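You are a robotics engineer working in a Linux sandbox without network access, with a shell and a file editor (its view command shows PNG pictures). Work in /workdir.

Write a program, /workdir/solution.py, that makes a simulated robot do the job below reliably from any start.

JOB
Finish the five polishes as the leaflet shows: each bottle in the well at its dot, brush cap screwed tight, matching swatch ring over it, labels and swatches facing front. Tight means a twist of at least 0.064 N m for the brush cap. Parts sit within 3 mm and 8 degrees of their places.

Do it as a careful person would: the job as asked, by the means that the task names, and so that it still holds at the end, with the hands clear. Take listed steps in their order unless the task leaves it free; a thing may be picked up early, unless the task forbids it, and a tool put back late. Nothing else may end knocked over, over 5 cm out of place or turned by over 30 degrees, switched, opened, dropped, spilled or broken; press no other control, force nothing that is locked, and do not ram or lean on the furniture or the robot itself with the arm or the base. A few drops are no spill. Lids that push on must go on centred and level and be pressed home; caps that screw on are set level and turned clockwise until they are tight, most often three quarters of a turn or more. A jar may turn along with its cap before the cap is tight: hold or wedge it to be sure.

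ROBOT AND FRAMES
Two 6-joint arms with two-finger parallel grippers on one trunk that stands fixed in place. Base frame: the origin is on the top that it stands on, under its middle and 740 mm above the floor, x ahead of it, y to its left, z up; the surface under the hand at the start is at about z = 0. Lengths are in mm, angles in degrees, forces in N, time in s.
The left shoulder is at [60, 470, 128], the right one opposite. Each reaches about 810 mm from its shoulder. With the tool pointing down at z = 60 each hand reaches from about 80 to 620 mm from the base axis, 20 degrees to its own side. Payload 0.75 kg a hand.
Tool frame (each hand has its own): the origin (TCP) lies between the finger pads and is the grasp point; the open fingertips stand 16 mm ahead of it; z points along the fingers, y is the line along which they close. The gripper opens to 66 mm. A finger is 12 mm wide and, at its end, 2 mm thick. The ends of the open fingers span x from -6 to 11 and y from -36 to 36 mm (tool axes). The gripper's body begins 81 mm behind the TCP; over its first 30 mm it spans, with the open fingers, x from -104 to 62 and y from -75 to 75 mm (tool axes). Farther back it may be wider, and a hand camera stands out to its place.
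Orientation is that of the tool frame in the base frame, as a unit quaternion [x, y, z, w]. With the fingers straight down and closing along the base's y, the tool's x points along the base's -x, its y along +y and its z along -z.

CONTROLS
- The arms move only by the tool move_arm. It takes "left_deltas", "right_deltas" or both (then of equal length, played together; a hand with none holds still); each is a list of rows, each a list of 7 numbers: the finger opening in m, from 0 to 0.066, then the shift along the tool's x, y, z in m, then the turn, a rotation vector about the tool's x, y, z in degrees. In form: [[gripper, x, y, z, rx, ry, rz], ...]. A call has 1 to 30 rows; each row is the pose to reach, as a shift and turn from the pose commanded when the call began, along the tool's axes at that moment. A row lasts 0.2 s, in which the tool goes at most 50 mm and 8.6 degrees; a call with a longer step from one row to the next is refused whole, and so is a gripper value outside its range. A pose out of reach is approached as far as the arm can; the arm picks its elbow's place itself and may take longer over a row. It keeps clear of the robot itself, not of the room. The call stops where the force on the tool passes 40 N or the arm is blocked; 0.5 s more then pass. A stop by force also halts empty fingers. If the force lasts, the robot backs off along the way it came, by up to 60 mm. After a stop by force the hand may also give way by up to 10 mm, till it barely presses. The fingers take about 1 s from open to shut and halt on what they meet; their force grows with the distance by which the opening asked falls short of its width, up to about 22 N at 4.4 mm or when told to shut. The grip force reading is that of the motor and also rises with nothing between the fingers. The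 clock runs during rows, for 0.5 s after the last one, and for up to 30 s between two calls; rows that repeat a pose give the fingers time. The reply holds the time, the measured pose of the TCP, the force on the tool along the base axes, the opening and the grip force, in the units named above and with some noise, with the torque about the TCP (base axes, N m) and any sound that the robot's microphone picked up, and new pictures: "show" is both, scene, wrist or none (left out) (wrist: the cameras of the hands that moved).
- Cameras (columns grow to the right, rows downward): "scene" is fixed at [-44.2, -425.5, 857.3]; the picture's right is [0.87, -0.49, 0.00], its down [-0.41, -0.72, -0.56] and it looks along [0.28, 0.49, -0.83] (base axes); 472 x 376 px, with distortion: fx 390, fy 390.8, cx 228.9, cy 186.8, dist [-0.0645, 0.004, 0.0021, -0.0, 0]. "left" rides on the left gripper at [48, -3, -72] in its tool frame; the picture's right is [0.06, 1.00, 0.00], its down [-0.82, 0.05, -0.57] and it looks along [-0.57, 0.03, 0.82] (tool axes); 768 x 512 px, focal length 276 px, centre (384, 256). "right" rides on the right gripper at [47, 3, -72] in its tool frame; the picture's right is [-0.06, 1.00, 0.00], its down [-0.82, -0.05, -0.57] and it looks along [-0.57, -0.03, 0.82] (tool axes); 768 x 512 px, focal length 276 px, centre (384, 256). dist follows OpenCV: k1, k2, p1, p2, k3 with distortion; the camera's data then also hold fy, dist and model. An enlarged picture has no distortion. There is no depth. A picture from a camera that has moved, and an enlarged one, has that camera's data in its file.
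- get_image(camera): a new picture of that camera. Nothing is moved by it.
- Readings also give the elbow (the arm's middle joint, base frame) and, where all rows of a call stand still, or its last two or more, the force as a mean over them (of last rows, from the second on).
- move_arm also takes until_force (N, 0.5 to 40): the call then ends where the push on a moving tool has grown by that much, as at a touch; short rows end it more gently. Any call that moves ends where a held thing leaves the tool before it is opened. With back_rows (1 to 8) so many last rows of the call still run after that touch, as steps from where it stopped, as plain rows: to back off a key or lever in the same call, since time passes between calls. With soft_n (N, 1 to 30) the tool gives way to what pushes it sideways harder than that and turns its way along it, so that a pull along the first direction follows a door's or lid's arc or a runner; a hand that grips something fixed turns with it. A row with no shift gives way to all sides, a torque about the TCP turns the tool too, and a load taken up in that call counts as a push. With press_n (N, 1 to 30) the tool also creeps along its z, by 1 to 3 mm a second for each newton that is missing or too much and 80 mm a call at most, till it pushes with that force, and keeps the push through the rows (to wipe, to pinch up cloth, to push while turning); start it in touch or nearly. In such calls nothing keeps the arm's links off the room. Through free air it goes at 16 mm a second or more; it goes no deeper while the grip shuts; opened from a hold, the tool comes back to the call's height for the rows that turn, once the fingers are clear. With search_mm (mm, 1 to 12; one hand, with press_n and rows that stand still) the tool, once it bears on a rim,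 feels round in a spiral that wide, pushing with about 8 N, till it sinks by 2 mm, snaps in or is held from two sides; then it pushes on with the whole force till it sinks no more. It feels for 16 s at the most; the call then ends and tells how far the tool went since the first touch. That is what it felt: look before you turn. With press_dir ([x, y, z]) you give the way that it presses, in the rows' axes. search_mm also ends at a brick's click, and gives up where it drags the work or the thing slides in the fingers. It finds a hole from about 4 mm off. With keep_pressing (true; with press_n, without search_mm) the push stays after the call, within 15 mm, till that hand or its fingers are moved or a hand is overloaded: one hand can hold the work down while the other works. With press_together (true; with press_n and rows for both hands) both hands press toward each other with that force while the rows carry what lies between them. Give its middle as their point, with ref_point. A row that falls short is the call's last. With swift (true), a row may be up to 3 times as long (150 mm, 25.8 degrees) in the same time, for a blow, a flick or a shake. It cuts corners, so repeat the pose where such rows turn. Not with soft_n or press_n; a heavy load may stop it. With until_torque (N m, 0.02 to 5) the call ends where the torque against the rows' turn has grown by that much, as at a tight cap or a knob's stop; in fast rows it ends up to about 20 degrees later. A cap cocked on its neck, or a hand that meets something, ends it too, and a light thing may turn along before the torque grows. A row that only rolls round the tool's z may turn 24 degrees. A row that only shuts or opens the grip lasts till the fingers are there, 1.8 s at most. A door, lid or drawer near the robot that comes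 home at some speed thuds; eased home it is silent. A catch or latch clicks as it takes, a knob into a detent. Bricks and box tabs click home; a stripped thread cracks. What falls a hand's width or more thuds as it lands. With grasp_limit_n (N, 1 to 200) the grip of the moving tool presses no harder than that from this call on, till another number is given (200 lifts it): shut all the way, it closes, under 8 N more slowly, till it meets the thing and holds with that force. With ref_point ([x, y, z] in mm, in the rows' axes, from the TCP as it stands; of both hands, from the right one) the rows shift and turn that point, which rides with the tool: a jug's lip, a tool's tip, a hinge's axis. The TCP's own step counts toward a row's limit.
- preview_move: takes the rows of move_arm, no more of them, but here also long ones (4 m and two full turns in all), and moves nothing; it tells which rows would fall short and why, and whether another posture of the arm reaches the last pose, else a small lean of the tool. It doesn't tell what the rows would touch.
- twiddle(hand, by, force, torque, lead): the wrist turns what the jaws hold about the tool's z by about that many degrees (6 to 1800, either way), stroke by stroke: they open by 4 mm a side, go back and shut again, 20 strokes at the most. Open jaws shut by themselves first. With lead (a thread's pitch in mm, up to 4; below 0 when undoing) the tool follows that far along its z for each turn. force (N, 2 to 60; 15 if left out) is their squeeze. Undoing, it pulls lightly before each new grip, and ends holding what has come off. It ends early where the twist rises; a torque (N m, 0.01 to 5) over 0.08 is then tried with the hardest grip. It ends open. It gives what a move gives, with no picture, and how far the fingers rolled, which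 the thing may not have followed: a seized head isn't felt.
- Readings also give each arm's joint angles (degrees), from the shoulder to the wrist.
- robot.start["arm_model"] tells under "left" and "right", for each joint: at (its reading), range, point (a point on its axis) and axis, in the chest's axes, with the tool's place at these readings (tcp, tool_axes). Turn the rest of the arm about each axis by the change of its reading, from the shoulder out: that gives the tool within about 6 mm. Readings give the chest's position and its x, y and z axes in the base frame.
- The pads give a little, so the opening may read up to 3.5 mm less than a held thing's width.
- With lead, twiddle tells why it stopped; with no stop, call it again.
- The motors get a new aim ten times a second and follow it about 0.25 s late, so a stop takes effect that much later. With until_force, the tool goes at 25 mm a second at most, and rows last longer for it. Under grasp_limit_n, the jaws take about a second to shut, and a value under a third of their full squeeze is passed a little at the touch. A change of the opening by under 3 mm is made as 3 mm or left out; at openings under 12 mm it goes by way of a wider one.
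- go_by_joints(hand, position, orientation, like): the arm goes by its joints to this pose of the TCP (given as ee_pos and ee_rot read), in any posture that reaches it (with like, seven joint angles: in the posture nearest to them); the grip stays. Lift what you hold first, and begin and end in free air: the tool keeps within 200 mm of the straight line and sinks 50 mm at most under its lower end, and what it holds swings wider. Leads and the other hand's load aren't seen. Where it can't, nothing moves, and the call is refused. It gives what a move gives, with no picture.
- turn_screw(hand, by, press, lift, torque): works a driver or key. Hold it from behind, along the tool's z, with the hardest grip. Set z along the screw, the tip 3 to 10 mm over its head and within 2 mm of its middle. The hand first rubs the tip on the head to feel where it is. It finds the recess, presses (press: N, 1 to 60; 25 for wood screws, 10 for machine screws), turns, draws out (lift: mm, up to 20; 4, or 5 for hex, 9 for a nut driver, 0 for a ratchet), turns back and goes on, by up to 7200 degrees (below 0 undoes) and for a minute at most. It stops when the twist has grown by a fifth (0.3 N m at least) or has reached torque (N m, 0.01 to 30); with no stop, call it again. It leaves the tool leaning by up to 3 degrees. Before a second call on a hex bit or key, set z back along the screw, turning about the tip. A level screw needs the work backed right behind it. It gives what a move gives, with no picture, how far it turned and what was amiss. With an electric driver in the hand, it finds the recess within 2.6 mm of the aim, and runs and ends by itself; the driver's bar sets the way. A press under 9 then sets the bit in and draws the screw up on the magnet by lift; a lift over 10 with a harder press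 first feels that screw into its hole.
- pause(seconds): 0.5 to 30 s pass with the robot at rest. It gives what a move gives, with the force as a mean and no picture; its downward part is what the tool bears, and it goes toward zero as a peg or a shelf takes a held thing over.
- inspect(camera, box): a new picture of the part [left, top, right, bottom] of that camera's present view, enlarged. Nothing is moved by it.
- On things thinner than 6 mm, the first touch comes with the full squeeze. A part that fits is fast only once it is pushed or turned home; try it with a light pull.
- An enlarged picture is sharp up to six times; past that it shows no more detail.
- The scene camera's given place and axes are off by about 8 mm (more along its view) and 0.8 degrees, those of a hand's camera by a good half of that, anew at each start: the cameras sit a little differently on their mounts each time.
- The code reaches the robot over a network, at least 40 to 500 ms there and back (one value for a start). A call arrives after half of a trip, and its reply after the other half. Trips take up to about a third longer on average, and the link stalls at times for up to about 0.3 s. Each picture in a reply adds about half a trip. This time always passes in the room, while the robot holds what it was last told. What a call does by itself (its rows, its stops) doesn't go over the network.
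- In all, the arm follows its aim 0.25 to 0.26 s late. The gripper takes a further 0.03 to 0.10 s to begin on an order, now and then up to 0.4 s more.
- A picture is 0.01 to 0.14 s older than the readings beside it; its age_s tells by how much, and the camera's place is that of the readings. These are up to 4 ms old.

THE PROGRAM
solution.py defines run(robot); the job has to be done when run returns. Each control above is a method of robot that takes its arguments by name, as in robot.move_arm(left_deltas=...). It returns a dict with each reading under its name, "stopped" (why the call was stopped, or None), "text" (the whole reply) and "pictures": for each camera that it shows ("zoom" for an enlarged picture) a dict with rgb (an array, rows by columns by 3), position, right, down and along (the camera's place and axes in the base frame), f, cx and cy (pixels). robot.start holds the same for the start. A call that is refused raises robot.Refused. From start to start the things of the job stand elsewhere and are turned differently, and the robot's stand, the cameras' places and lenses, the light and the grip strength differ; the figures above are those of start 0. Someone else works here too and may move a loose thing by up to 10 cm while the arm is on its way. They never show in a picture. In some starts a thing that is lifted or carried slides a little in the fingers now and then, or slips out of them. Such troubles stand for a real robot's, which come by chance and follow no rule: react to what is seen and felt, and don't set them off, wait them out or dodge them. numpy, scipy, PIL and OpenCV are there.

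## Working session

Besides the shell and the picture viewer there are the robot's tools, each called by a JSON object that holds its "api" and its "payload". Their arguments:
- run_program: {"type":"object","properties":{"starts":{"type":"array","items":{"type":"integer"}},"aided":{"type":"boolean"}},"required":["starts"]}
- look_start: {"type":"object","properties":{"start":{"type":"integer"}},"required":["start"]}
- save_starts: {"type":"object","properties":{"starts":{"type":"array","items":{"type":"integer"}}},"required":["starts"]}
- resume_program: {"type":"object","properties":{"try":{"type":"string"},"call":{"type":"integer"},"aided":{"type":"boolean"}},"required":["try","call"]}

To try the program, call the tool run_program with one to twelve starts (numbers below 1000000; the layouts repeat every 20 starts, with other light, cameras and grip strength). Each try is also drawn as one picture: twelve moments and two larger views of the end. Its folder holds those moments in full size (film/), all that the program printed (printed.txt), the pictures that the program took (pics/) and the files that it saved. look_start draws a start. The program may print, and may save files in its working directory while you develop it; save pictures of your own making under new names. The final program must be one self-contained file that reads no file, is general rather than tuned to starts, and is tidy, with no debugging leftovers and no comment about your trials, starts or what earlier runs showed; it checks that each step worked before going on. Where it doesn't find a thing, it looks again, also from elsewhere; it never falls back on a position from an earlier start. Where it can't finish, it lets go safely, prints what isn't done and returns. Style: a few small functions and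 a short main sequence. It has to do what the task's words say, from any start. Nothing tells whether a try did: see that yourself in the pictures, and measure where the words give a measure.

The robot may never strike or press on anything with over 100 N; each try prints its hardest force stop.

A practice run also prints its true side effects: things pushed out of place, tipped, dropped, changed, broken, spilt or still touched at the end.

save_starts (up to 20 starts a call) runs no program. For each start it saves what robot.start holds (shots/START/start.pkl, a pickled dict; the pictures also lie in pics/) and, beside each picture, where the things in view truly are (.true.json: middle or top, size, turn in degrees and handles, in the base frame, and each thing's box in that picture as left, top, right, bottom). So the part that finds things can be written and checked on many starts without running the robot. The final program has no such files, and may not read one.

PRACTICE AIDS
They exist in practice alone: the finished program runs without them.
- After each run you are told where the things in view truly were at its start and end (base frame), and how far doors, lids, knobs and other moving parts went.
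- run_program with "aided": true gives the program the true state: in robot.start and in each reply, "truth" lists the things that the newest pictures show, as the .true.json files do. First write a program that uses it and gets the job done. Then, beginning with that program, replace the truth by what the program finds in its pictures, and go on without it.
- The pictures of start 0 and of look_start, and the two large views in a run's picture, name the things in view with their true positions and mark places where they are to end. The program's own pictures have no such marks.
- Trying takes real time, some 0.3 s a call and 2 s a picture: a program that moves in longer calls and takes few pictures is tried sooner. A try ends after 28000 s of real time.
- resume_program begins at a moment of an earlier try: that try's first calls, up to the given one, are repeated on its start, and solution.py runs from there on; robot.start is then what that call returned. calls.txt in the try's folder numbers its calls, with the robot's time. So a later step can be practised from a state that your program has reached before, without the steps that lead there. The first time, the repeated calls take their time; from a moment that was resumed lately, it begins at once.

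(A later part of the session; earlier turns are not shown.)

```bash
cd /workdir && cat src/a_shapes.py src/z_dbg.py
```

```text
"""Finishes five nail polishes: bottles into the rack, brush caps screwed on, swatch rings over them.

Poses are 4 x 4 matrices in the base frame; lengths are in mm and angles in degrees.
"""
import copy
from contextlib import suppress
from functools import cache

import cv2
import numpy as np
from numpy.linalg import inv, norm
from scipy.optimize import least_squares
from scipy.spatial.transform import Rotation


# ---------------------------------------------------------------- geometry

def frame(at=(0, 0, 0), turn=(0, 0, 0)):
    pose = np.eye(4)
    pose[:3, :3] = cv2.Rodrigues(np.radians(np.array(turn, float)))[0]
    pose[:3, 3] = at
    return pose


def spin(angle):
    return frame(turn=(0, 0, angle))


def raised(pose, height):
    return frame((0, 0, height)) @ pose


def turned(pose, about, yaw):
    return frame(about, (0, 0, yaw)) @ frame(np.negative(about)) @ pose


def bearing(way):
    return np.degrees(np.arctan2(way[1], way[0]))


def put(pose, points):
    return np.asarray(points, float) @ pose[:3, :3].T + pose[:3, 3]


def turn_of(pose):
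    return Rotation.from_matrix(pose[:3, :3]).as_rotvec(degrees=True)


def offset(a, b):
    """Shift and turn that lead from pose a to pose b, in a's axes."""
    step = inv(a) @ b
    return np.r_[step[:3, 3], turn_of(step)]


def yaw_of(pose):
    return np.degrees(np.arctan2(pose[1, 0] - pose[0, 1], pose[0, 0] + pose[1, 1]))


def tilt_of(pose):
    return np.degrees(np.arccos(np.clip(pose[2, 2], -1, 1)))


def level(pose):
    """The pose set upright on the spot."""
    return frame(pose[:3, 3], (0, 0, yaw_of(pose)))


def on_table(pose):
    return raised(level(pose), -pose[2, 3])


def grid(*axes):
    return np.stack(np.meshgrid(*axes, indexing="ij"), -1).reshape(-1, len(axes)).astype(float)


def span(reach, step):
    return np.arange(-(reach // step), reach // step + 1) * step


# ---------------------------------------------------------------- shapes
# Edges are rows of point and direction, in the thing's own frame. Its front is at -y.

BOARD, HOLDER = 6, 38


def hoop(radius, z, count=24, at=(0, 0)):
    angle = np.arange(count) * 2 * np.pi / count
    x, y, zero = np.cos(angle), np.sin(angle), np.zeros(count)
    return np.c_[at[0] + radius * x, at[1] + radius * y, np.add(z, zero), -y, x, zero]


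def line(a, b, count):
    a, step = np.array(a, float), np.subtract(b, a)
    return np.c_[a + np.linspace(.1, .9, count)[:, None] * step, np.tile(step / norm(step), (count, 1))]


def oblong(x, y, z, count, at=(0, 0)):
    corners = np.array([[-x, -y, z], [x, -y, z], [x, y, z], [-x, y, z]]) + [*at, 0]
    return np.vstack([line(corners[i - 1], corners[i], count[i % 2]) for i in range(4)])


def rounded_square(half, z):
    corner = hoop(5, z, 12, (half - 5, half - 5))[:4, :3]
    return np.vstack([put(spin(angle), corner) for angle in (0, 90, 180, 270)])


def outline(corners, eye, count):
    """Edges spread evenly along the silhouette of a convex body."""
    rays = corners - eye
    ahead = rays.mean(0) / norm(rays.mean(0))
    across = np.cross(ahead, (.3, .5, .8))
    flat = rays @ np.c_[across, np.cross(ahead, across)] / (rays @ ahead)[:, None]
    hull = cv2.convexHull(flat.astype("f4") * 1000, returnPoints=False).ravel()
    hull = np.r_[hull, hull[0]]
    way = np.r_[0, np.cumsum(norm(np.diff(flat[hull], axis=0), axis=1))]
    index, share = np.divmod(np.interp((np.arange(count) + .5) * way[-1] / count, way, range(len(way))), 1)
    index = index.astype(int)
    steps = np.diff(corners[hull], axis=0)[index]
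    return np.c_[corners[hull][index] + steps * share[:, None], steps / norm(steps, axis=1)[:, None]]


def near_side(edges, eye):
    return edges[((eye - edges[:, :3])[:, :2] * edges[:, :2]).sum(1) > 0]


def standing(height):
    return frame((0, 0, height))


def lying(height, tilt=90):
    return frame((0, 0, height), (tilt, 0, 0))


# A shape lists where its colour shows (painted), how it rests as a rule (stance) and after a fall, and how it is held:
# the spot on the pads that meets its axis, the height of the fingertips, and the tool's turns and leans.


class Bottle:
    name, width, height, neck = "bottle", 30, 36, 47
    body = np.vstack([rounded_square(*ring) for ring in ((12.55, 0), (14.8, 1.8), (14.8, 34.6), (13.5, 36))])
    solids = body, hoop(6.5, (neck, height) * 6, 12)[:, :3]
    corners = np.vstack(solids)
    painted = hoop(11, height - 3, 12)[:, :3]
    middle, yaws = (0, 0, 26), np.arange(0, 90, 10)
    stance, fallen = standing(BOARD), [standing(10), lying(22), lying(6, 17), lying(6, 17) @ spin(45)]
    pad, tips, turns, leans, lying_leans = (3, 0, 6), 18, np.arange(0, 360, 90), (0, 10, 20), (-42, 46, 52, 90, -90)
    label = grid((-8, -4, 0, 4, 8), [-15.2], (17, 20, 23, 26, 29, 31))

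    @staticmethod
    def edges(eye):
        return np.vstack([outline(Bottle.body, eye, 60), hoop(6.08, Bottle.neck), hoop(4.37, Bottle.neck),
                          near_side(hoop(6.08, Bottle.height), eye)])


class LyingBottle(Bottle):
    """The neck tells which way it points."""
    painted, middle = grid((-7, 7), (-7, 7), (7, 13)), (0, 0, 16)

    @staticmethod
    def edges(eye):
        neck = outline(np.vstack([hoop(6.3, z)[:, :3] for z in (Bottle.height, Bottle.neck)]), eye, 40)
        edges = np.vstack([neck, hoop(4.37, Bottle.neck)]) if eye[2] > Bottle.neck + .3 * norm(eye) else neck
        past = (edges[:, 2:3] - Bottle.height) / np.maximum(edges[:, 2:3] - eye[2], 1e-3)
        off_axis = abs(edges[:, :2] + past * (eye[:2] - edges[:, :2])).max(1)
        return np.vstack([outline(Bottle.body, eye, 60), edges[off_axis > min(14, np.median(off_axis))]])


class Cap:
    name, width, height, brush = "cap", 18, 34, 28
    body = np.vstack([hoop(*ring, 32)[:, :3] for ring in ((9, 0), (9, 31.6), (7.2, height))])
    solids = body, hoop(2.5, (-brush, 0) * 4, 8)[:, :3]
    corners = np.vstack(solids)
    painted = grid((-3, 3), (-3, 3), (12, 22, 32))
    middle, yaws = (0, 0, 22), [0]
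    stance = standing(HOLDER)
    fallen = [stance, lying(BOARD + 9), lying(30), lying(HOLDER + 9), lying(25, 115), lying(35, 135), lying(20, 70)]
    pad, tips, turns, leans, lying_leans = (3, 0, 6), 9, np.arange(0, 360, 15), (15, 25, 35, 45, 55), (55, 65, 90, -90, 115)

    @staticmethod
    def edges(eye):
        top = [hoop(7.2, Cap.height, 32)] if eye[2] > Cap.height + 10 else []
        return np.vstack([outline(Cap.body, eye, 56), *top])


class LyingCap(Cap):
    """The stem tells which way it points."""
    stem = np.vstack([hoop(1.4, -15, 12), hoop(1.4, -3, 12)])[:, :3]
    painted = grid((-8.2, -7.2, -1, 1, 7.2, 8.2), [0], (4, 12, 22, 29))

    @staticmethod
    def edges(eye):
        body = Cap.edges(eye)
        return np.vstack([body[body[:, 2] > .5], near_side(hoop(9, 0), eye), outline(LyingCap.stem, eye, 20)])


class HeldCap(Cap):
    """The brush tells how it sits in the fingers."""
    tuft = np.vstack([hoop(*ring, 16)[:, :3] for ring in ((2.05, -16), (2.5, -23.5), (.9, -28.3))])

    @staticmethod
    def edges(eye):
        tuft = outline(HeldCap.tuft, eye, 30)
        return np.vstack([outline(Cap.body, eye, 130), hoop(7.2, Cap.height, 32),
                          tuft[tuft[:, 2] < -9 * (eye[2] + 15) / norm(eye[:2]) - 1]])


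class Ring:
    name, width, height = "ring", 27, 9
    egg = np.array([(7 * x * (1 - .2 * z), 0, 12.8 * z) for x, z in hoop(1, 0)[:, :2]])
    body = np.vstack([egg + (0, -13.3, 13), egg + (0, -15.6, 13), .42 * egg + (0, -17.1, 13)])
    solids = np.vstack([hoop(13.5, 0), hoop(13.5, height)])[:, :3], body
    corners = np.vstack(solids)
    painted = grid((-3, 0, 3), [-14.8], (13, 17, 20))
    middle, yaws = (0, -15, 14), np.arange(0, 360, 10)
    stance, fallen = standing(BOARD), [standing(4), standing(21), lying(10, 22), lying(10, -22)]
    pad, tips, turns, leans, lying_leans = (4, 0, 12), 1.5, (75, 90, 105, 255, 270, 285), (0, 10, 20), ()

    @staticmethod
    def edges(eye):
        hoops = np.vstack([hoop(13.5, Ring.height, 36), hoop(9.75, Ring.height, 36), near_side(hoop(13.5, 0), eye)])
        rays = eye - hoops[:, :3]
        x, _, z = (hoops[:, :3] + rays * (-14.4 - hoops[:, 1:2]) / rays[:, 1:2]).T
        behind_swatch = (eye[1] < -14.4) & (np.hypot(x / 7.3, (z - 13) / 13.5) < 1)
        return np.vstack([hoops[~behind_swatch], outline(Ring.body, eye, 28)])


class Swatch(Ring):
    """It alone tells how the ring is turned."""
    painted = .8 * Ring.egg + (0, -14.5, 13)

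    @staticmethod
    def edges(eye):
        return outline(Ring.body, eye, 48)


def seen_as(shape, pose):
    return {Bottle: LyingBottle, Cap: LyingCap}.get(shape, shape) if tilt_of(pose) > 45 else shape


class Rack:
    half, floor = np.array([150, 38.4, 21]), 9.3
    colours = ("red", "yellow", "teal", "purple", "pink")
    dots, wells = grid(span(116, 58), [-24.6], [21]), grid(span(116, 58), [6.4], [floor])
    top = np.vstack([hoop(8.7, 21, 24, dot[:2]) for dot in dots] + [oblong(*half, (8, 30))]
                    + [oblong(15.85, 15.85, 21, (6, 6), well[:2]) for well in wells])

    @staticmethod
    def edges(eye):
        return Rack.top


class Leaflet:
    """It leans back behind the rack. Its frame is at the middle of its foot, with z up along the sheet."""
    lean, corners = frame(turn=(0, 30, 0)), [(0, -213, 0), (150, 213, 320)]
    rules = np.vstack([line((0, y, 0), (0, y, 270), 12) for y in (-211, -68, 68, 211)]
                      + [line((0, -211, z), (0, 211, z), count) for z, count in ((0, 40), (143, 16))])
    painted = grid([0], span(190, 38), (20, 110))

    @staticmethod
    def edges(eye):
        return Leaflet.rules


class Fingers:
    """The gripper, in the tool frame."""
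    tip, open = 16, 66

    @staticmethod
    def corners(gap):
        """One finger's outline: up its inner edge, across its tip and down its ridge."""
        return np.array([[-10.4, 2.3, -14], [-.83, 0, 16], [9.08, 0, 15.9], [9.08, 1.38, 15.9],
                         [13.16, 9.84, -4.1]]) + (0, gap / 2, 0)

    @staticmethod
    def edges(eye):
        pairs = [Fingers.corners(Fingers.open) * (1, side, 1) for side in (1, -1)]
        return np.vstack([line(c[i], c[i + 1], 14) for c in pairs for i in (0, 1, 3)])

    @staticmethod
    @cache
    def bulk(gap):
        """Points on the outside of the fingers, the body and the cameras."""
        back = np.array([0, 6, 13, 20, 30, 45, 60])
        fingers = [np.c_[-.8 - .32 * back + x * (9.9 + .52 * back), side * (gap / 2 + y * (1.4 + .42 * back)), 16 - back]
                   for x in (0, .5, 1) for y in (0, 1) for side in (1, -1)]
        return np.vstack(fingers + [grid((40, 62), (-10, 10), (-62, -85)), grid((-28, 28), span(75, 25), (-81, -111)),
                                    grid((-60, -85, -110), span(32, 32), (-109, -153)), hoop(40, -190, 8)[:, :3]])

    @staticmethod
    def shadow(gap):
        """Points round all that one finger hides from the hand's camera."""
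        root = np.array([[-34, 8, -88], [-34, 90, -88], [17, 20, -24], [12, 90, -34]]) + (0, gap / 2, 0)
        return np.vstack([Fingers.corners(gap), root])


import pickle, time, traceback
np.set_printoptions(precision=2, suppress=True, linewidth=200)
class DBG:
    f = open('log.txt', 'w'); views = []; moves = []; last = None; im = None; bench = None; t = 0; calls = 0; pecks = 0; sounds = []
    troubles = 0
    def note(*a):
        if a[0] == '=====' and DBG.troubles > 12: raise RuntimeError('enough troubles')
        DBG.troubles += a[0] == 'TROUBLE'
        print('%4.0f c%d v%d' % (DBG.t, DBG.calls, len(DBG.views) - 1), *[('%.2f' % x if isinstance(x, (float, np.floating)) else x) for x in a], file=DBG.f, flush=True)
    def parts(ps):
        for p in ps: DBG.note(' ', p, None if p.pose is None else (p.pose[:3, 3].round(), round(yaw_of(p.pose)), round(tilt_of(p.pose)), p.front_known))
    def move(arm, before, aim, aims, q, touching):
        DBG.moves.append(dict(side=arm.side, before=before, aim=aim, aims=np.array(aims[-2:]), n=len(aims), goal=q, q=arm.q, touching=touching, t=DBG.t, stopped=arm.reply['stopped'], load=arm.held is not None, F=arm.reply[arm.side + '_force'], trim=arm.trim.copy()))
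        if arm.reply['stopped']: DBG.note('STOPPED', arm.side, arm.reply['stopped'])
    def flush():
        if DBG.last is not None: cv2.imwrite('v%03d.jpg' % (len(DBG.views) - 1), DBG.im, [cv2.IMWRITE_JPEG_QUALITY, 85])
    def view(arm, view, picture):
        DBG.flush(); DBG.last = view.rgb; DBG.im = view.rgb[..., ::-1].copy(); b = DBG.bench
        DBG.views.append(dict(side=arm.side, camera=view.camera, tool=arm.pose, gap=arm.gap, call=DBG.calls, q=arm.q, zoom=view.zoom, lens={k: picture[k] for k in ('f', 'cx', 'cy')}, hold=arm.hold,
            held=arm.held and b.parts.index(arm.held), rack=b.rack, parts=[None if p.pose is None else p.pose.copy() for p in b.parts]))
    def fit(view, shape, pose, fit, floor):
        if view.rgb is not DBG.last or fit < .3: return
        uv = view.trace(pose, visible_edges(view, shape, pose, floor))[0]
        for u in uv[(sample(view.clear, uv) > .5)]: cv2.circle(DBG.im, tuple(int(a * 8) for a in u), 7, (0, 255, 0) if fit > .55 else (255, 128, 0), -1, cv2.LINE_AA, 3)
    def peek(arm):
        q = arm.q; arm.look(arm.pose[:3, 3], 1.5); arm.q = q
class Counted:
    def __init__(s, r): s.r = r; s.start = r.start; s.Refused = r.Refused
    def __getattr__(s, n):
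        def call(**k):
            out = getattr(s.r, n)(**k); DBG.calls += 1; DBG.t = out.get('t', DBG.t)
            for l in out.get('text', '').split('\n'):
                if any(w in l for w in ('sound', 'heard', 'thud', 'crack', 'click', 'out of reach', 'short')): DBG.note('TEXT', l[:160])
            return out
        return call
_run = run
def run(robot):
    try: _run(Counted(robot))
    except Exception: DBG.note(traceback.format_exc()); print(traceback.format_exc()[-600:])
    DBG.flush(); DBG.note('FINISHED cpu', time.process_time()); pickle.dump(dict(views=DBG.views, moves=DBG.moves), open('log.pkl', 'wb'))
```

```bash
cd /workdir && cat src/d_bench.py
```

```text
# ---------------------------------------------------------------- the bench and what stands on it

SURE = .6
LUCK = np.random.default_rng(0)


class Part:
    """A bottle, cap or ring. Its pose is None while it is still to be found."""

    def __init__(self, shape, colour, near):
        self.shape, self.colour, self.pose, self.near = shape, colour, None, near
        self.astray, self.front_known = False, shape is not Bottle

    def __str__(self):
        return f"{self.colour} {self.shape.name}"

    @property
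    def middle(self):
        return put(self.pose, (0, 0, self.shape.height / 2))

    @property
    def lies(self):
        return tilt_of(self.pose) > 45

    @property
    def opening(self):
        return self.shape.width + (8 if self.lies and self.shape is Cap else 12)

    def lose(self, near):
        self.pose, self.near, self.astray, self.front_known = None, near[:2], True, self.shape is not Bottle

    def holds(self):
        shape = self.shape
        if not self.lies:
            return [grasp(shape, turn, lean, shape.pad) for lean in shape.leans for turn in shape.turns]
        holds = [grasp(shape, turn, lean, (3, 0, 8)) for lean in shape.lying_leans for turn in (0, 90, 180, 270)]
        return [hold for hold in holds if tilt_of(self.pose @ hold @ DOWN) < 55 and abs((self.pose @ hold)[2, 1]) < .4]

    def tool(self, hold):
        """Where the tool goes to take the part. Beside a lying part the fingers stay above the ground."""
        tool = self.pose @ hold
        sunk = self.middle[2] - self.shape.width / 2 - put(tool, Fingers.bulk(self.opening))[:, 2].min()
        return tool @ frame((0, 0, max(sunk, 0) / tool[2, 2])) if self.lies else tool

    def approach(self, arm, hold, boxes):
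        """The easiest way to get the fingers round the part, as (cost, tool). Round a cap they may roll off a wall."""
        may_roll = self.lies and self.shape is Cap and tilt_of(self.pose @ hold @ DOWN) < 15
        tools = [self.tool(spin(roll) @ hold) for roll in ((0, 12, -12, 23, -23) if may_roll else [0])]
        tools = [frame(4 * overhang(tool)) @ tool for tool in tools]
        load = put(inv(hold), self.shape.corners)
        squeeze = 14 if may_roll else 3
        return min(((strain(arm, tool, self.opening, boxes, load, squeeze), tool) for tool in tools), key=cost_of)


class Polish:
    def __init__(self, index, colour):
        self.index, self.colour, self.fault = index, colour, None
        self.bottle, self.cap, self.ring = Part(Bottle, colour, (280, 310)), None, Part(Ring, colour, (280, -280))


def box(pose, corners):
    low, high = np.min(corners, axis=0), np.max(corners, axis=0)
    return inv(pose @ frame((low + high) / 2)), (high - low) / 2


def cost_of(way):
    return way[0]


def overhang(tool):
    """The level way from the higher finger to the lower one, times the sine of the hand's roll."""
    return -tool[:3, 1] * (1, 1, 0) * tool[2, 1]


def grasp(shape, turn, lean, pad):
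    """The tool's pose in the frame of the part that it holds. It leans toward the side of its camera."""
    tool = spin(turn) @ DOWN @ frame(turn=(0, -lean, 0)) @ frame(np.negative(pad))
    return raised(tool, shape.tips - put(tool, Fingers.corners(0)[1:3])[:, 2].min())


def strain(arm, tool, opening, boxes, load, squeeze=3):
    """What speaks against the hand's going there: tight joints, little room and a lean. Infinite if it can't."""
    leeway = arm.leeway(tool)
    leeway = leeway if leeway < 0 else min(leeway, arm.leeway(arm.aloft(tool, load)))
    if leeway < 0 or tilt_of(tool @ DOWN) > 70:
        return np.inf
    bulk = Fingers.bulk(opening)
    points = put(tool, bulk)
    room = (abs(points @ boxes[0][:, :3, :3].transpose(0, 2, 1) + boxes[0][:, None, :3, 3]) - boxes[1]).max(2).min()
    room = min(room, points[bulk[:, 2] < -40, 2].min() - BOARD)
    return np.inf if room < -squeeze else max(0, 14 - leeway) + 3 * max(0, 7 - room) + .2 * tilt_of(tool @ DOWN)


def easiest_end(arm, shape, start, hold, goals, boxes):
    """Of the goals, given as (cost, pose), the one that is easiest to take a held part to."""
    load = put(inv(hold), shape.corners)
    ends = [(cost + strain(arm, goal @ hold, shape.width + 8, boxes, load) + arm.doubt * LUCK.random()
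             + abs(arm.joints(goal @ hold)[5] - arm.joints(start)[5]) / 90, goal) for cost, goal in goals]
    for cost, goal in sorted(ends, key=cost_of)[:3]:
        if cost < np.inf and arm.journey(start, goal @ hold, load) is not None:
            return cost, goal
    return np.inf, None


class Bench:
    """What is known of the table, and the ways to look at it."""

    def __init__(self, robot):
        self.rack, self.fixtures = None, []
        self.left, self.right = self.arms = Arm(robot, "left", self.headroom), Arm(robot, "right", self.headroom)
        self.polishes = [Polish(index, colour) for index, colour in enumerate(Rack.colours)]
        self.bottles = [polish.bottle for polish in self.polishes]
        self.rings = [polish.ring for polish in self.polishes]
        self.caps = [Part(Cap, "gold", (280, -280)) for _ in self.polishes]
        self.parts = self.bottles + self.caps + self.rings

    def well(self, polish, height=0):
        return self.rack @ frame(Rack.wells[polish.index] + (0, 0, height))

    def resting(self):
        return [part for part in self.parts if part.pose is not None and part not in (self.left.held, self.right.held)]

    def headroom(self):
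        tops = [part.pose[2, 3] + part.shape.height for part in self.resting() if part.shape is Cap]
        return max([60, *tops]) + 13

    def obstacles(self, apart_from=None):
        """Boxes round the camera pole, the arms' stands and everything seen."""
        boxes = [box(np.eye(4), [(-45, -45, 0), (45, 45, 900)]), *self.fixtures]
        boxes += [box(frame(arm.chain.shoulder), [(-60, -60, -130), (60, 60, 60)]) for arm in self.arms]
        if self.rack is not None:
            boxes.append(box(self.rack, [Rack.half * (-1, -1, 0), Rack.half]))
        boxes += [box(part.pose, solid) for part in self.resting() if part is not apart_from for solid in part.shape.solids]
        return np.array([into for into, _ in boxes]), np.array([[half] for _, half in boxes])

    def plan(self, part, goals):
        """The easiest grasp that takes the part to one of the goals, as (cost, arm, hold)."""
        boxes, best = self.obstacles(part), (np.inf, None, None)
        picks = [(part.approach(arm, hold, boxes)[0] + arm.doubt * LUCK.random(), arm, hold)
                 for arm in self.arms for hold in part.holds()]
        for cost, arm, hold in sorted(picks, key=cost_of):
            if cost + (0 if part.lies else .2 * tilt_of(hold @ DOWN)) + 1 < best[0]:
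                cost += easiest_end(arm, part.shape, part.tool(hold), hold, goals, boxes)[0]
                best = min(best, (cost, arm, hold), key=cost_of)
        return best

    def free_places(self, part, tilt):
        """Poses in which the part, tilted by so much, has the table to itself; the nearest come first."""
        intos, halves = self.obstacles(part)
        stance = lying(0, tilt) @ frame(-part.shape.corners.mean(0))
        stance = raised(stance, -put(stance, part.shape.corners)[:, 2].min())
        spots = sorted(grid((130, 185), (0, -70, 70, -150, 150), [0]), key=lambda spot: norm(spot - part.middle))
        return [frame(spot, (0, 0, yaw)) @ stance for spot in spots for yaw in range(0, 360, 45 if tilt else 90)
                if (abs(intos @ (*spot, 1))[:, :3] - halves[:, 0]).max(1).min() > 38]

    def stages(self, part, goals):
        """The goals; then places to stand the part on the way there; then places to lay it on the way to those."""
        yield goals if part.front_known else []
        for tilt in {Bottle: (0, 90), Cap: (90,), Ring: (0,)}[part.shape]:
            there, places = copy.copy(part), []
            for there.pose in self.free_places(part, tilt)[:40]:
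                places.append((min(self.plan(there, goals)[0], 200) + abs(there.pose[1, 3]) / 15, there.pose))
            yield places
            goals = places

    def park(self, arm):
        rest = frame((250, 400 * arm.sign, 210)) @ DOWN
        if norm((arm.pose - rest)[:3, 3]) > 30:
            arm.travel(rest)

    def go(self, arm, tool):
        """Takes the arm there, once the other one is out of its way."""
        other = self.right if arm is self.left else self.left
        if other.pose[1, 3] * other.sign < 290 or norm((other.pose - tool)[:2, 3]) < 280:
            self.park(other)
        arm.travel(arm.within_reach(tool))

    def look_at(self, arm, point, height, yaws=(0, 45, -45, 90, -90), lean=0):
        """A view of the point from above, with the first of these yaws that the hand has room for; or None."""
        arm.opening = arm.opening if arm.held else Fingers.open
        for yaw in yaws:
            tool = frame(point, (0, 0, yaw)) @ DOWN @ frame(turn=(0, -lean, 0)) @ frame((0, 0, -height))
            tool = arm.within_reach(arm.aloft(tool, arm.load))
            if strain(arm, tool, Fingers.open, self.obstacles(), arm.load) < 25 and arm.journey(arm.pose, tool, arm.load):
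                self.go(arm, tool)
                return arm.look()
        return None

    def look_at_front(self, polish):
        """A close view of the polish, if possible from the side of the dots."""
        well = level(self.well(polish))
        arm = min(self.arms, key=lambda arm: norm(arm.chain.shoulder - well[:3, 3]))
        for yaw in (0, 25, -25, 50, -50, 90, -90, 180):
            side = well @ spin(90 + yaw)
            if self.look_at(arm, put(side, (-25, 0, 0)), 120, [yaw_of(side)]):
                return arm.look(put(well, (0, 0, Bottle.neck)), 2.5)
        raise Trouble("the hand can't get a view of the polish")

    def unhidden(self, view, part=None):
        """The view less the known parts, or less those that are nearer than this part."""
        def distance(other):
            return norm(put(other.pose, (0, 0, other.shape.height)) - view.camera[:3, 3])

        others = [other for other in self.parts if other.pose is not None and other is not part
                  and (part is None or distance(other) < distance(part))]
        return view.without(put(other.pose, solid) for other in others for solid in other.shape.solids
                            if view.scale(other.middle) < view.focal / 30)

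    def see(self, view, part, reach=5, poses=()):
        """Updates the part's pose from the view. Tells whether it is still about where it was.

        A cap's colour counts for less under a swatch, which it mirrors.
        """
        in_rack = (abs(put(inv(self.rack), part.pose[:3, 3])) < Rack.half + 40).all() and not part.lies
        under_swatch = any(arm.held in self.rings for arm in self.arms)
        paint = view.paint(part.colour, 25 * under_swatch if part.shape is Cap else 12)
        pose, fit = track(self.unhidden(view, part), part.shape, paint, [part.pose, *poses], reach,
                          LOOSE if in_rack else STANDING, Rack.half[2] + 1 if in_rack else -np.inf, .3)
        DBG.note('see', part, fit, offset(part.pose, pose))  #DBG
        part.pose = pose if fit > .45 else part.pose
        return fit > .45

    def see_label(self, view, bottle):
        """Turns the bottle's pose so that its front is the face that shows the label, if one does."""
        for turn in () if bottle.lies else (0, 90, 180, 270):
            if label_share(self.unhidden(view, bottle), bottle.pose @ spin(turn)) > .55:
                bottle.pose, bottle.front_known = bottle.pose @ spin(turn), True
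                return

    def see_rack(self, view):
        """Updates the rack's pose from the view. Tells whether it is still about where it was."""
        view = self.unhidden(view)
        pose = match(view, Rack, [self.rack @ spin(a) for a in span(2, 1)], grid(span(7, .7), span(7, .7), [0]))
        pose, fit = refine(view, Rack, pose, (3, 3, 2, .5, .5, 2), least=.13)
        DBG.fit(view, Rack, pose, fit, -9)  #DBG
        DBG.note('see rack', fit, offset(self.rack, pose))  #DBG
        if fit > .5:
            self.move_rack(pose)
        return fit > .5

    def move_rack(self, pose):
        """Enters the rack's new pose. The parts that it holds go with it."""
        for part in self.resting():
            if (abs(put(inv(self.rack), part.pose[:3, 3]))[:2] < Rack.half[:2]).all():
                part.pose = level(pose) @ inv(level(self.rack)) @ part.pose
        self.rack = pose

    def search_rack(self, arm):
        """Looks over the middle of the table. Gives (joints, view, rack's pose)."""
        for y, x in grid((60, 150, 0), (280, 350, 210)):
            view = self.look_at(arm, (x, y * arm.sign, 0), 260)
            rack, fit = spot_rack(self.unhidden(view)) if view else (None, 0)
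            if fit > SURE:
                return arm.q, view, rack
        raise Trouble("the rack is nowhere to be seen")

    def calibrate(self, arm):
        """Looks at the rack from several sides, which tells where hand and camera truly are."""
        sightings = [self.search_rack(arm)]
        rack = sightings[0][2]
        near_end = min(put(rack, [(-45, 0, 0), (45, 0, 0)]), key=lambda point: -point[1] * arm.sign) * (1, 1, 0)
        for height, yaw, lean in ((150, 0, 0), (125, -55, 0), (140, 50, 0), (130, 0, 20), (180, -25, 10), (180, 25, 0)):
            view = self.look_at(arm, near_end + (12, 0, 0), height, [yaw * arm.sign], lean)
            if view:
                pose, fit = spot_rack(view)
                sightings.append((arm.q, view, pose if fit > .75 else None))
            if sum(pose is not None for _, _, pose in sightings) == 5:
                break
        rack = arm.calibrate(sightings)
        if self.rack is None or norm(offset(self.rack, rack) / (45, 45, 45, 6, 6, 6)) > 1:
            self.rack = rack
        arm.stand = self.rack @ inv(rack) @ arm.stand
        DBG.note('calibrated', arm.side, len(sightings), arm.errors, (arm.mount - arm.given_mount)[:3, 3], offset(np.eye(4), arm.stand), rack[:2, 3], yaw_of(rack))  #DBG

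    def search(self, parts):
        """Looks over the table till these parts are found, beginning where they are most likely to be."""
        missing = [part for part in parts if part.pose is None]
        if not missing:
            return
        near = np.add(missing[0].near, (-20, 0))
        others = sorted(grid((160, 260, 360), span(420, 140)), key=lambda point: norm(point - near))
        for x, y in [near, *others]:
            arm = self.left if y > 0 else self.right
            view = self.look_at(arm, (x, y, 0), 200)
            if view:
                self.note_parts(view, missing)
                for part in [part for part in missing if part.pose is None and (part.astray or part.shape is Cap)][:1]:
                    self.note_stray(arm, view, part)
            if all(part.pose is not None for part in parts):
                break
        for part in missing:
            part.astray = part.pose is None
        DBG.parts(parts)  #DBG

    def note_parts(self, view, parts):
        """Enters those of the missing parts that the view shows as they rest as a rule, and the labels that it shows."""
        for part in parts:
            if part.pose is None and not part.astray:
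                pose, fit = spot(self.unhidden(view), part.shape, part.colour, [part.shape.stance], STANDING, 10)
                DBG.note('spot', part, fit, pose is not None and pose[:3, 3])  #DBG
                part.pose = pose if fit > SURE else None
        for part in parts:
            if part.pose is not None and not part.front_known and self.see(view, part, 4):
                self.see_label(view, part)

    def spot_stray(self, arm, part, point, zoom):
        """The part's pose and fit in an enlarged view of the point, however it lies."""
        pose, fit = spot(self.unhidden(arm.look(point, zoom)), part.shape, part.colour, part.shape.fallen, FALLEN, 2)
        DBG.note('stray', part, zoom, fit, pose is not None and (pose[:3, 3].round(), round(tilt_of(pose)), round(bearing(pose[:3, 2]))))  #DBG
        return pose, fit

    def note_stray(self, arm, view, part):
        """Looks for the part among the patches of its colour, then at the likeliest from near by, along its length."""
        points = patches(self.unhidden(view), view.paint(part.colour), 25, part.shape.width)
        points = sorted(points, key=lambda point: norm(point[:2] - part.near))[:3]
        pose, fit = max([self.spot_stray(arm, part, point, 4) for point in points], key=lambda hit: hit[1], default=(0, 0))
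        if fit < .38:
            return
        middle = put(pose, (0, 0, part.shape.height / 2))
        along = (bearing(pose[:3, 2]) + 90) % 180 - 90 if tilt_of(pose) > 45 else 0
        if self.look_at(arm, middle * (1, 1, 0), 130, (along, along - 180, 0, 45, -45)):
            pose, fit = self.spot_stray(arm, part, middle, 2.5)
            part.pose = pose if fit > (.5 if part.shape is Cap else .58) else None
        if part.pose is not None and part.astray:
            view = arm.look()
            for other in self.resting():
                if other is not part and norm(other.middle - part.middle) < 60:
                    self.see(view, other, 8)

    def note_leaflet(self):
        """Looks for the leaflet behind the rack, which the hands have to keep clear of."""
        for x, y in grid((310, 260), (25, 100, -50)):
            view = self.look_at(self.left, (x, self.rack[1, 3] + y, 0), 260)
            pose, fit = spot_leaflet(view, self.rack) if view else (None, 0)
            DBG.note('leaflet', fit, view and pose[:3, 3])  #DBG
            if fit > .7:
                self.fixtures.append(box(pose, Leaflet.corners))
                return

    def note_holder(self):
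        """The block that the caps stand in runs along their row, and may go on for one more hole at either end."""
        row = sorted((cap.pose[:3, 3] * (1, 1, 0) for cap in self.caps if cap.pose is not None and not cap.lies),
                     key=lambda point: point[1])
        if len(row) > 1:
            along = frame(row[0], (0, 0, bearing(row[-1] - row[0])))
            self.fixtures.append(box(along, [(-66, -14.5, 0), (norm(row[-1] - row[0]) + 66, 14.5, HOLDER)]))

    def read_label(self, bottle):
        """Looks at the bottle's faces in turn till one shows the label."""
        arm = self.left if bottle.pose[1, 3] > 0 else self.right
        for yaw in sorted(yaw_of(bottle.pose) % 90 + np.arange(-180, 180, 90), key=lambda yaw: -abs(yaw)):
            if bottle.front_known or bottle.lies:
                return
            point = put(frame(bottle.pose[:3, 3], (0, 0, yaw)), (-25, 0, 0))
            view = self.look_at(arm, point, 115, (yaw, yaw + 30, yaw - 30))
            if view:
                self.note_parts(view, [other for other in self.bottles if other.pose is not None])
```

```bash
cd /workdir && cat src/b_vision.py; cat ed.py rv.py tr.sh build.sh
```

```text
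# ---------------------------------------------------------------- vision

# Hue, its tolerance, and least saturation.
PAINTS = {"red": (359, 7, .6), "yellow": (49, 10, .5), "teal": (178, 20, .35), "purple": (274, 20, .35),
          "pink": (333, 19, .25), "gold": (33, 15, .42)}
# Slack of a fit: shifts along and turns about the part's own axes.
STANDING, LOOSE, FALLEN, FLAT = (3, 3, 3, .5, .5, 4), (3, 3, 3, 3, 3, 4), (8, 8, 8, 8, 8, 8), (8, .3, 8, .1, 8, .1)


class View:
    """A picture with the pose of its camera. It keeps track of which of its pixels have a clear sight."""

    def __init__(self, picture, camera, zoom=1):
        self.rgb, self.zoom = picture["rgb"], zoom
        self.image = cv2.GaussianBlur(self.rgb.astype("f4"), (0, 0), .7)
        self.camera, self.focal = camera, picture["f"]
        self.centre = np.array([picture["cx"], picture["cy"]], float)
        self.hsv = cv2.cvtColor(self.image / 255, cv2.COLOR_RGB2HSV)
        self.clear = np.zeros(self.image.shape[:2], "f4")
        self.clear[3:-3, 3:-3] = 1
        coarse = cv2.GaussianBlur(self.rgb.astype("f4"), (0, 0), .7 * zoom)
        dx, dy = (cv2.Sobel(coarse, -1, *order) * zoom / 8 for order in ((1, 0), (0, 1)))
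        slopes = np.dstack([(dx * dx - dy * dy).sum(2), 2 * (dx * dy).sum(2)])
        self.grain = cv2.GaussianBlur(slopes / ((dx * dx + dy * dy).sum(2)[..., None] + 20), (0, 0), zoom)

    def pixels(self, points):
        seen = (points - self.camera[:3, 3]) @ self.camera[:3, :3]
        return seen[..., :2] / np.maximum(seen[..., 2:], 1) * self.focal + self.centre

    def at_height(self, pixels, z):
        rays = (pixels - self.centre) / self.focal @ self.camera[:3, :2].T + self.camera[:3, 2]
        return self.camera[:3, 3] + rays * (z - self.camera[2, 3]) / np.minimum(rays[..., 2:], -1e-3)

    def scale(self, point):
        """Pixels per mm at that point."""
        return self.focal / max((point - self.camera[:3, 3]) @ self.camera[:3, 2], 1)

    def eye(self, pose):
        return put(inv(pose), self.camera[:3, 3])

    def without(self, solids):
        """The view less what these convex bodies cover."""
        view = copy.copy(self)
        view.clear = self.clear.copy()
        for corners in solids:
            hull = cv2.convexHull(np.clip(self.pixels(corners), -9000, 9000).astype("i4"))
            cv2.fillConvexPoly(view.clear, hull, 0)
            cv2.polylines(view.clear, [hull], True, 0, int(2 + 3 * self.zoom))
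        return view

    def height_over(self, base, point):
        """How high a point lies that is right above the base point. Errors in the depth of either drop out."""
        eye = self.camera[:3, 3]
        ray = point - eye
        return eye[2] + ray[2] * ((base - eye)[:2] @ ray[:2]) / (ray[:2] @ ray[:2]) - base[2]

    def paint(self, colour, leeway=0):
        hue, saturation, value = cv2.split(self.hsv)
        if colour == "white":
            return ((saturation < .3) & (value > .35)).astype("f4")
        aim, tolerance, least = PAINTS[colour]
        near = abs((hue - aim + 180) % 360 - 180) < tolerance + leeway
        return (near & (saturation > least) & (value > .08)).astype("f4")

    def trace(self, pose, edges):
        """Where the edges fall in the picture, and their normals there."""
        spots = self.pixels(put(pose, edges[:, :3]))
        along = self.pixels(put(pose, edges[:, :3] + .1 * edges[:, 3:])) - spots
        return spots, along[:, ::-1] * (1, -1) / (norm(along, axis=1)[:, None] + 1e-9)


def sample(image, spots):
    spots = np.clip(spots, -9, 9999).astype("f4")
    found = cv2.remap(image, spots.reshape(-1, *spots.shape[-2:]), None, cv2.INTER_LINEAR)
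    return found.reshape(spots.shape[:-1] + image.shape[2:])


def visible_edges(view, shape, pose, floor):
    edges = shape.edges(view.eye(pose))
    return edges[put(pose, edges[:, :3])[:, 2] > floor]


def match(view, shape, poses, shifts, paint=None, floor=-np.inf, least=.6):
    """Of all these poses, each shifted in all these ways, the one whose edges and colour suit the picture best."""
    best, best_pose = -1, poses[0]
    for pose in poses:
        edges = visible_edges(view, shape, pose, floor)
        x, y = view.trace(pose, edges)[1].T
        spots = view.pixels(put(pose, edges[:, :3]) + shifts[:, None])
        clear = sample(view.clear, spots)
        scores = ((sample(view.grain, spots) * np.c_[x * x - y * y, 2 * x * y]).sum(2) * clear).sum(1)
        scores /= np.maximum(clear.sum(1), min(least * len(edges), 45))
        if paint is not None:
            scores += .3 * sample(paint, view.pixels(put(pose, shape.painted) + shifts[:, None])).mean(1)
        if scores.max() > best:
            best, best_pose = scores.max(), frame(shifts[scores.argmax()]) @ pose
    return best_pose


def nearest_edges(view, spots, normals, reach):
    """How far along each normal the picture has an edge, and whether it has one."""
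    steps = span(reach + 1, .5)
    colours = sample(view.image, spots[:, None] + steps[:, None] * normals[:, None])
    slope = norm(colours[:, 2:] - colours[:, :-2], axis=2)
    before, here, after = slope[:, :-2], slope[:, 1:-1], slope[:, 2:]
    peaks = np.where((here >= before) & (here > after) & (here > 4), np.sqrt(here), 0)
    pick = np.arange(len(spots)), (peaks * np.exp(-(steps[2:-2] / reach) ** 2)).argmax(1)
    fine = (after - before)[pick] / np.maximum(2 * (2 * here - before - after)[pick], 1e-6)
    return steps[2:-2][pick[1]] + .5 * np.clip(fine, -.5, .5), peaks[pick] > 0


def refine(view, shape, pose, slack, floor=-np.inf, start=4, least=.6, axes=None):
    """Fits the pose to edges up to start pixels away, within the slack (shift and turn in its own or the given axes).

    Gives the pose and the share of its edges that the picture bears out; less if under the least share is in sight.
    """
    first, turned = pose, np.kron(np.eye(2), np.eye(3) if axes is None else axes[:3, :3].T @ pose[:3, :3])
    stiffness = turned.T / np.square(slack) @ turned
    for reach in np.geomspace(start * view.zoom, 1.25 + .25 * view.zoom, int(start + view.zoom)):
        edges = visible_edges(view, shape, pose, floor)
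        spots, normals = view.trace(pose, edges)
        clear = sample(view.clear, spots) > .5
        misses, found = nearest_edges(view, spots, normals, reach)
        into_camera = inv(view.camera) @ pose
        seen = put(into_camera, edges[:, :3])
        pull = np.c_[normals, -(normals * (spots - view.centre)).sum(1) / view.focal] * view.focal
        pull = pull / np.maximum(seen[:, 2:], 1) @ into_camera[:3, :3]
        slopes = np.c_[pull, np.radians(np.cross(edges[:, :3], pull))]
        step, gone = np.zeros(6), offset(first, pose)
        for _ in range(4):
            weighted = slopes.T * (clear * found / (1 + (2 * (misses - slopes @ step) / reach) ** 2) ** 2)
            step = np.linalg.solve(weighted @ slopes + stiffness, weighted @ misses - stiffness @ gone)
        pose = pose @ frame(step[:3], step[3:])
    borne_out = clear & found & (abs(misses - slopes @ step) < .55 + .25 * view.zoom)
    return pose, borne_out.sum() / max(clear.sum(), least * len(edges), 1)


def patches(view, paint, z, apart):
    """The middles of the patches of a paint on the table, as points at height z; the broadest come first."""
    ground = view.at_height(np.dstack(np.indices(paint.shape)[::-1]), z)
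    near = norm((ground - view.camera[:3, 3])[..., :2], axis=2) < 1.6 * (view.camera[2, 3] - z)
    paint = paint * view.clear * near * (ground[..., 0] < 540) * (abs(ground[..., 1]) < 590)
    depth, points = cv2.GaussianBlur(cv2.distanceTransform(paint.astype("u1"), cv2.DIST_L2, 3), (0, 0), 1), []
    for _ in range(25):
        _, deepest, _, pixel = cv2.minMaxLoc(depth)
        point = ground[pixel[::-1]]
        if deepest < 1:
            break
        cv2.circle(depth, pixel, int(max(apart * view.scale(point), 1.5 * deepest + 3)), 0, -1)
        if deepest > view.scale(point):
            points.append(point)
    return points


def painted_share(view, shape, pose, paint):
    spots = view.pixels(put(pose, shape.painted))
    clear = sample(view.clear, spots)
    return (sample(paint, spots) * clear).sum() / max(clear.sum(), len(spots) / 4)


def face_swatch(view, pose, paint):
    """The ring's pose turned to suit its swatch, if that is in sight."""
    if sample(view.clear, view.trace(pose, Swatch.edges(view.eye(pose)))[0]).mean() < .35:
        return pose
    pose = match(view, Swatch, [pose @ spin(angle) for angle in span(39, 1.5)], np.zeros((1, 3)), 3 * paint)
    return refine(view, Swatch, pose, (.01, .01, .5, .01, .01, 2), start=1.5)[0]


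def track(view, shape, paint, poses, reach, slack=STANDING, floor=-np.inf, least=.6):
    """The part's pose within reach of one of these, and how well it fits (0 to 1)."""
    shape, tilt = seen_as(shape, poses[0]), tilt_of(poses[0])
    flat = shape is LyingCap and abs(tilt - 90) < 3
    slack = FLAT if flat else np.maximum(slack, LOOSE) if tilt > 4 else slack
    step = max(2.5 * view.zoom / view.scale(poses[0][:3, 3]), reach / 14)
    ray = view.camera[:3, 3] - put(poses[0], shape.middle)
    heights = span(5, step) if ray[2] < .62 * norm(ray) and not flat else [0]
    pose = match(view, shape, poses, grid(span(reach, step), span(reach, step), heights), paint, floor)
    pose, fit = refine(view, shape, pose, slack, floor, least=least)
    if shape is Ring:
        pose, fit = refine(view, shape, face_swatch(view, pose, paint), (*slack[:5], .5), floor, 2, least)
    if shape is LyingCap:
        poses = [turned(pose, put(pose, shape.middle), yaw) for yaw in span(9, 1.5)]
        pose = match(view, shape, poses, grid(span(2.5, .5), span(2.5, .5), [0]), 4 * view.paint("gold", 8), floor)
        pose, fit = refine(view, shape, pose, slack, floor, 2, least)
        pose, fit = pose @ spin(-np.degrees(np.arctan2(pose[2, 0], pose[2, 1]))), fit * (1 if flat else .85)
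    DBG.fit(view, shape, pose, fit, floor)  #DBG
    return pose, fit * min(1, painted_share(view, shape, pose, paint) / .6)


def spot(view, shape, colour, stances, slack, count):
    """The pose and fit of the part that suits best, in one of these stances, one of so many patches of its colour."""
    paint, found = view.paint(colour), [(None, 0)]
    for stance in stances:
        middle = put(stance, seen_as(shape, stance).middle)
        yaw_sets = [shape.yaws] if tilt_of(stance) < 1 else np.arange(0, 360, 10).reshape(4, -1)
        for point in patches(view, paint, middle[2], .8 * shape.width)[:count]:
            for yaws in yaw_sets:
                poses = [frame(point, (0, 0, yaw)) @ frame(-middle) @ stance for yaw in yaws]
                found.append(track(view, shape, paint, poses, 8 if shape is Ring else 18, slack))
    return max(found, key=lambda hit: hit[1])


def spot_rack(view):
    """The rack's pose from its row of dots, and how well it fits. The view's camera may be well off."""
    blobs = [patches(view, view.paint(colour), Rack.half[2], 10)[:6] for colour in Rack.colours]
    rows = []
    for i, j in [(i, j) for i in range(5) for j in range(i + 1, 5)]:
        for a, b in [(a, b) for a in blobs[i] for b in blobs[j] if 46 < norm(b - a) / (j - i) < 70]:
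            expected = [a + (b - a) * (k - i) / (j - i) for k in range(5)]
            row = {k: p for k in range(5) for p in blobs[k] if norm(p - expected[k]) < 7}
            if len(row) >= 3 and not any(str(row) == str(other) for other in rows):
                rows.append(row)
    fits = [fit_dots(view, row) for row in sorted(rows, key=len, reverse=True)[:4]]
    return max(fits, key=lambda hit: hit[1], default=(None, 0))


def fit_dots(view, row):
    dots, points = Rack.dots[list(row)], np.array(list(row.values()))
    along = spin(bearing(points[-1] - points[0]))
    guess = frame((points - put(along, dots)).mean(0)) @ along
    slack = np.array([30, 30, 12, 3, 3, 10])
    step = least_squares(lambda s: np.r_[(view.pixels(put(guess @ frame(s[:3], s[3:]), dots))
                                          - view.pixels(points)).ravel(), s / slack], np.zeros(6)).x
    return refine(view, Rack, guess @ frame(step[:3], step[3:]), slack, start=6)


def spot_leaflet(view, rack):
    """The leaflet's pose, somewhere behind the rack, and how well it fits."""
    poses = [frame((rack[0, 3] + 135, rack[1, 3] + 25, 0), (0, 0, yaw)) @ Leaflet.lean for yaw in span(12, 1.5)]
    pose = match(view, Leaflet, poses, grid(span(75, 3), span(84, 3), [0]), view.paint("white"), least=.4)
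    return refine(view, Leaflet, pose, (3, 3, 3, .5, .5, 2), start=3, least=.3)


def spot_fingers(views, mount):
    """The open fingers' pose in the frame that the mount is given in. They are what stays dark in all views."""
    brightest = np.max([view.rgb for view in views], axis=0)
    lens = {"f": views[0].focal, "cx": views[0].centre[0], "cy": views[0].centre[1]}
    dark = np.where(brightest.max(2, keepdims=True) < .55 * np.median(brightest[:200].max(2)), 0, [200] * 3)
    shifts = grid(span(14, 1), span(12, 1), span(18, 1.5))
    pose = match(View({"rgb": dark, **lens}, mount), Fingers, [np.eye(4)], shifts)
    return refine(View({"rgb": brightest, **lens}, mount), Fingers, pose, (5, 5, 5, .3, .3, .3))[0]


def rim_over_shoulder(view, cap, colour):
    """How high the cap's rim is over the bottle's shoulder: the way down the near side of the neck to the paint."""
    depths = np.arange(36, 3.5, -.25)
    points = put(frame(cap[:3, 3], (0, 0, bearing((view.camera - cap)[:3, 3]))), grid([6.1], (-1.5, 0, 1.5), -depths))
    painted = np.cumsum(sample(view.paint(colour), view.pixels(points)).reshape(3, -1).mean(0) - .5)
    return depths[(painted - np.minimum.accumulate(painted)).argmax()]


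def label_share(view, pose):
    """How white the bottle's front is where the label belongs; 0 if the view doesn't show that face."""
    eye = view.eye(pose) - Bottle.label.mean(0)
    spots = view.pixels(put(pose, Bottle.label))
    if -eye[1] < .2 * norm(eye) or sample(view.clear, spots).mean() < .8:
        return 0
    return sample(view.paint("white"), spots).mean()
def sub(p,a,b):
    p='/workdir/'+p if '/' in p or p.endswith('.py') else '/workdir/src/'+{'a':'a_shapes','b':'b_vision','c':'c_arm','d':'d_bench','e':'e_job','z':'z_dbg'}[p]+'.py'
    s=open(p).read(); assert s.count(a)==1,(p,a,s.count(a)); open(p,'w').write(s.replace(a,b))

def between(f,a,b,new):
    p='/workdir/src/'+{'a':'a_shapes','b':'b_vision','c':'c_arm','d':'d_bench','e':'e_job','z':'z_dbg'}[f]+'.py'
    s=open(p).read(); assert s.count(a)==1,(a,s.count(a)); i=s.index(a); j=s.index(b,i+1) if b else len(s)
    open(p,'w').write(s[:i]+new+s[j:])
"""Replay of logged views with the present sources."""
import pickle, glob, sys, time, os, re
for f in ('a_shapes','b_vision','c_arm','d_bench','e_job'): exec(open(f'/workdir/src/{f}.py').read())
np.set_printoptions(precision=2,suppress=True,linewidth=170)
from mont import mont
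class _D:
    def __getattr__(s,n): return lambda *a,**k:None
DBG=_D()
_logs={}
def log(run):
    d=glob.glob(f'/workdir/runs/{run}')[0]
    if d not in _logs:
        L=pickle.load(open(d+'/log.pkl','rb')); L['dir']=d; L['pics']=sorted(p for p in glob.glob(d+'/pics/*.png') if not os.path.basename(p).startswith('000'))
        L['pics'].sort(key=lambda p:int(os.path.basename(p).split('_')[0])); _logs[d]=L
    return _logs[d]
def view(run,i,fingers=True):
    L=log(run); v=L['views'][i]; rgb=cv2.imread(L['pics'][i])[...,::-1].copy()
    V=View({'rgb':rgb,**v['lens']},v['camera'],v['zoom'])
    if fingers: V=V.without(put(v['tool'],Fingers.shadow(v['gap'])*(1,s,1)) for s in (1,-1))
    return V,v
def draw(V,items,crop=None):
    im=(V.rgb*(.7+.3*V.clear[...,None]))[...,::-1].astype('u1').copy(); k=1
    if crop is not None:
        c=V.pixels(crop[0]); k=512/(2*crop[1]*V.scale(crop[0])); im=cv2.warpAffine(im,np.array([[k,0,256-k*c[0]],[0,k,256-k*c[1]]]),(512,512),flags=cv2.INTER_CUBIC)
    for n,(shape,pose) in enumerate(items):
        uv=V.trace(pose,shape.edges(V.eye(pose)))[0]
        if crop is not None: uv=(uv-c)*k+256
        for u in uv[(abs(uv)<2000).all(1)]: cv2.circle(im,tuple(int(a*8) for a in u),9,[(0,255,0),(255,160,0),(255,0,255)][n%3],-1,cv2.LINE_AA,3)
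    return im
def lines(run): return open(log(run)['dir']+'/log.txt').read().split('\n')
RUNS19=[f'019_start{s}' for s in (121,123,124,125,130,132,136,139)]
def bench_at(run,i):
    """A bench in the state of view i."""
    import pickle as pk
    L=log(run); v=L['views'][i]
    class R: start=pk.load(open('/workdir/shots/%d/start.pkl'%(int(run.split('start')[1])%20),'rb')); Refused=Exception
    b=Bench(R); b.rack=v['rack']
    for p,pose in zip(b.parts,v['parts']): p.pose=None if pose is None else pose.copy(); p.front_known=True
    arm=b.left if v['side']=='left' else b.right
    arm.q=arm.joints(v['tool']); arm.gap=v['gap']; arm.hold=v['hold']; arm.held=None if v['held'] is None else b.parts[v['held']]
    return b,arm
#!/bin/bash
# first troubles per step
for d in runs/$1_start*; do echo "== ${d##*start}"; grep -E "=====|TROUBLE" $d/log.txt | awk '/=====/{s=$5" "$6; next} {t=$0; sub(/^.*TROUBLE /,"",t); t=substr(t,1,60); k=s": "t; if(!(k in n)){o[++m]=k; f[k]=$1" "$3}; n[k]++} END{for(i=1;i<=m;i++) print "  "f[o[i]], o[i], "x"n[o[i]]}' | head -${2:-7}; done
#!/bin/bash
cd /workdir
if [ "$1" = final ]; then cat src/[a-e]_*.py | grep -v '#DBG' > solution.py; else cat src/[a-e]_*.py src/z_dbg.py > solution.py; fi
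python3 -m py_compile solution.py
```

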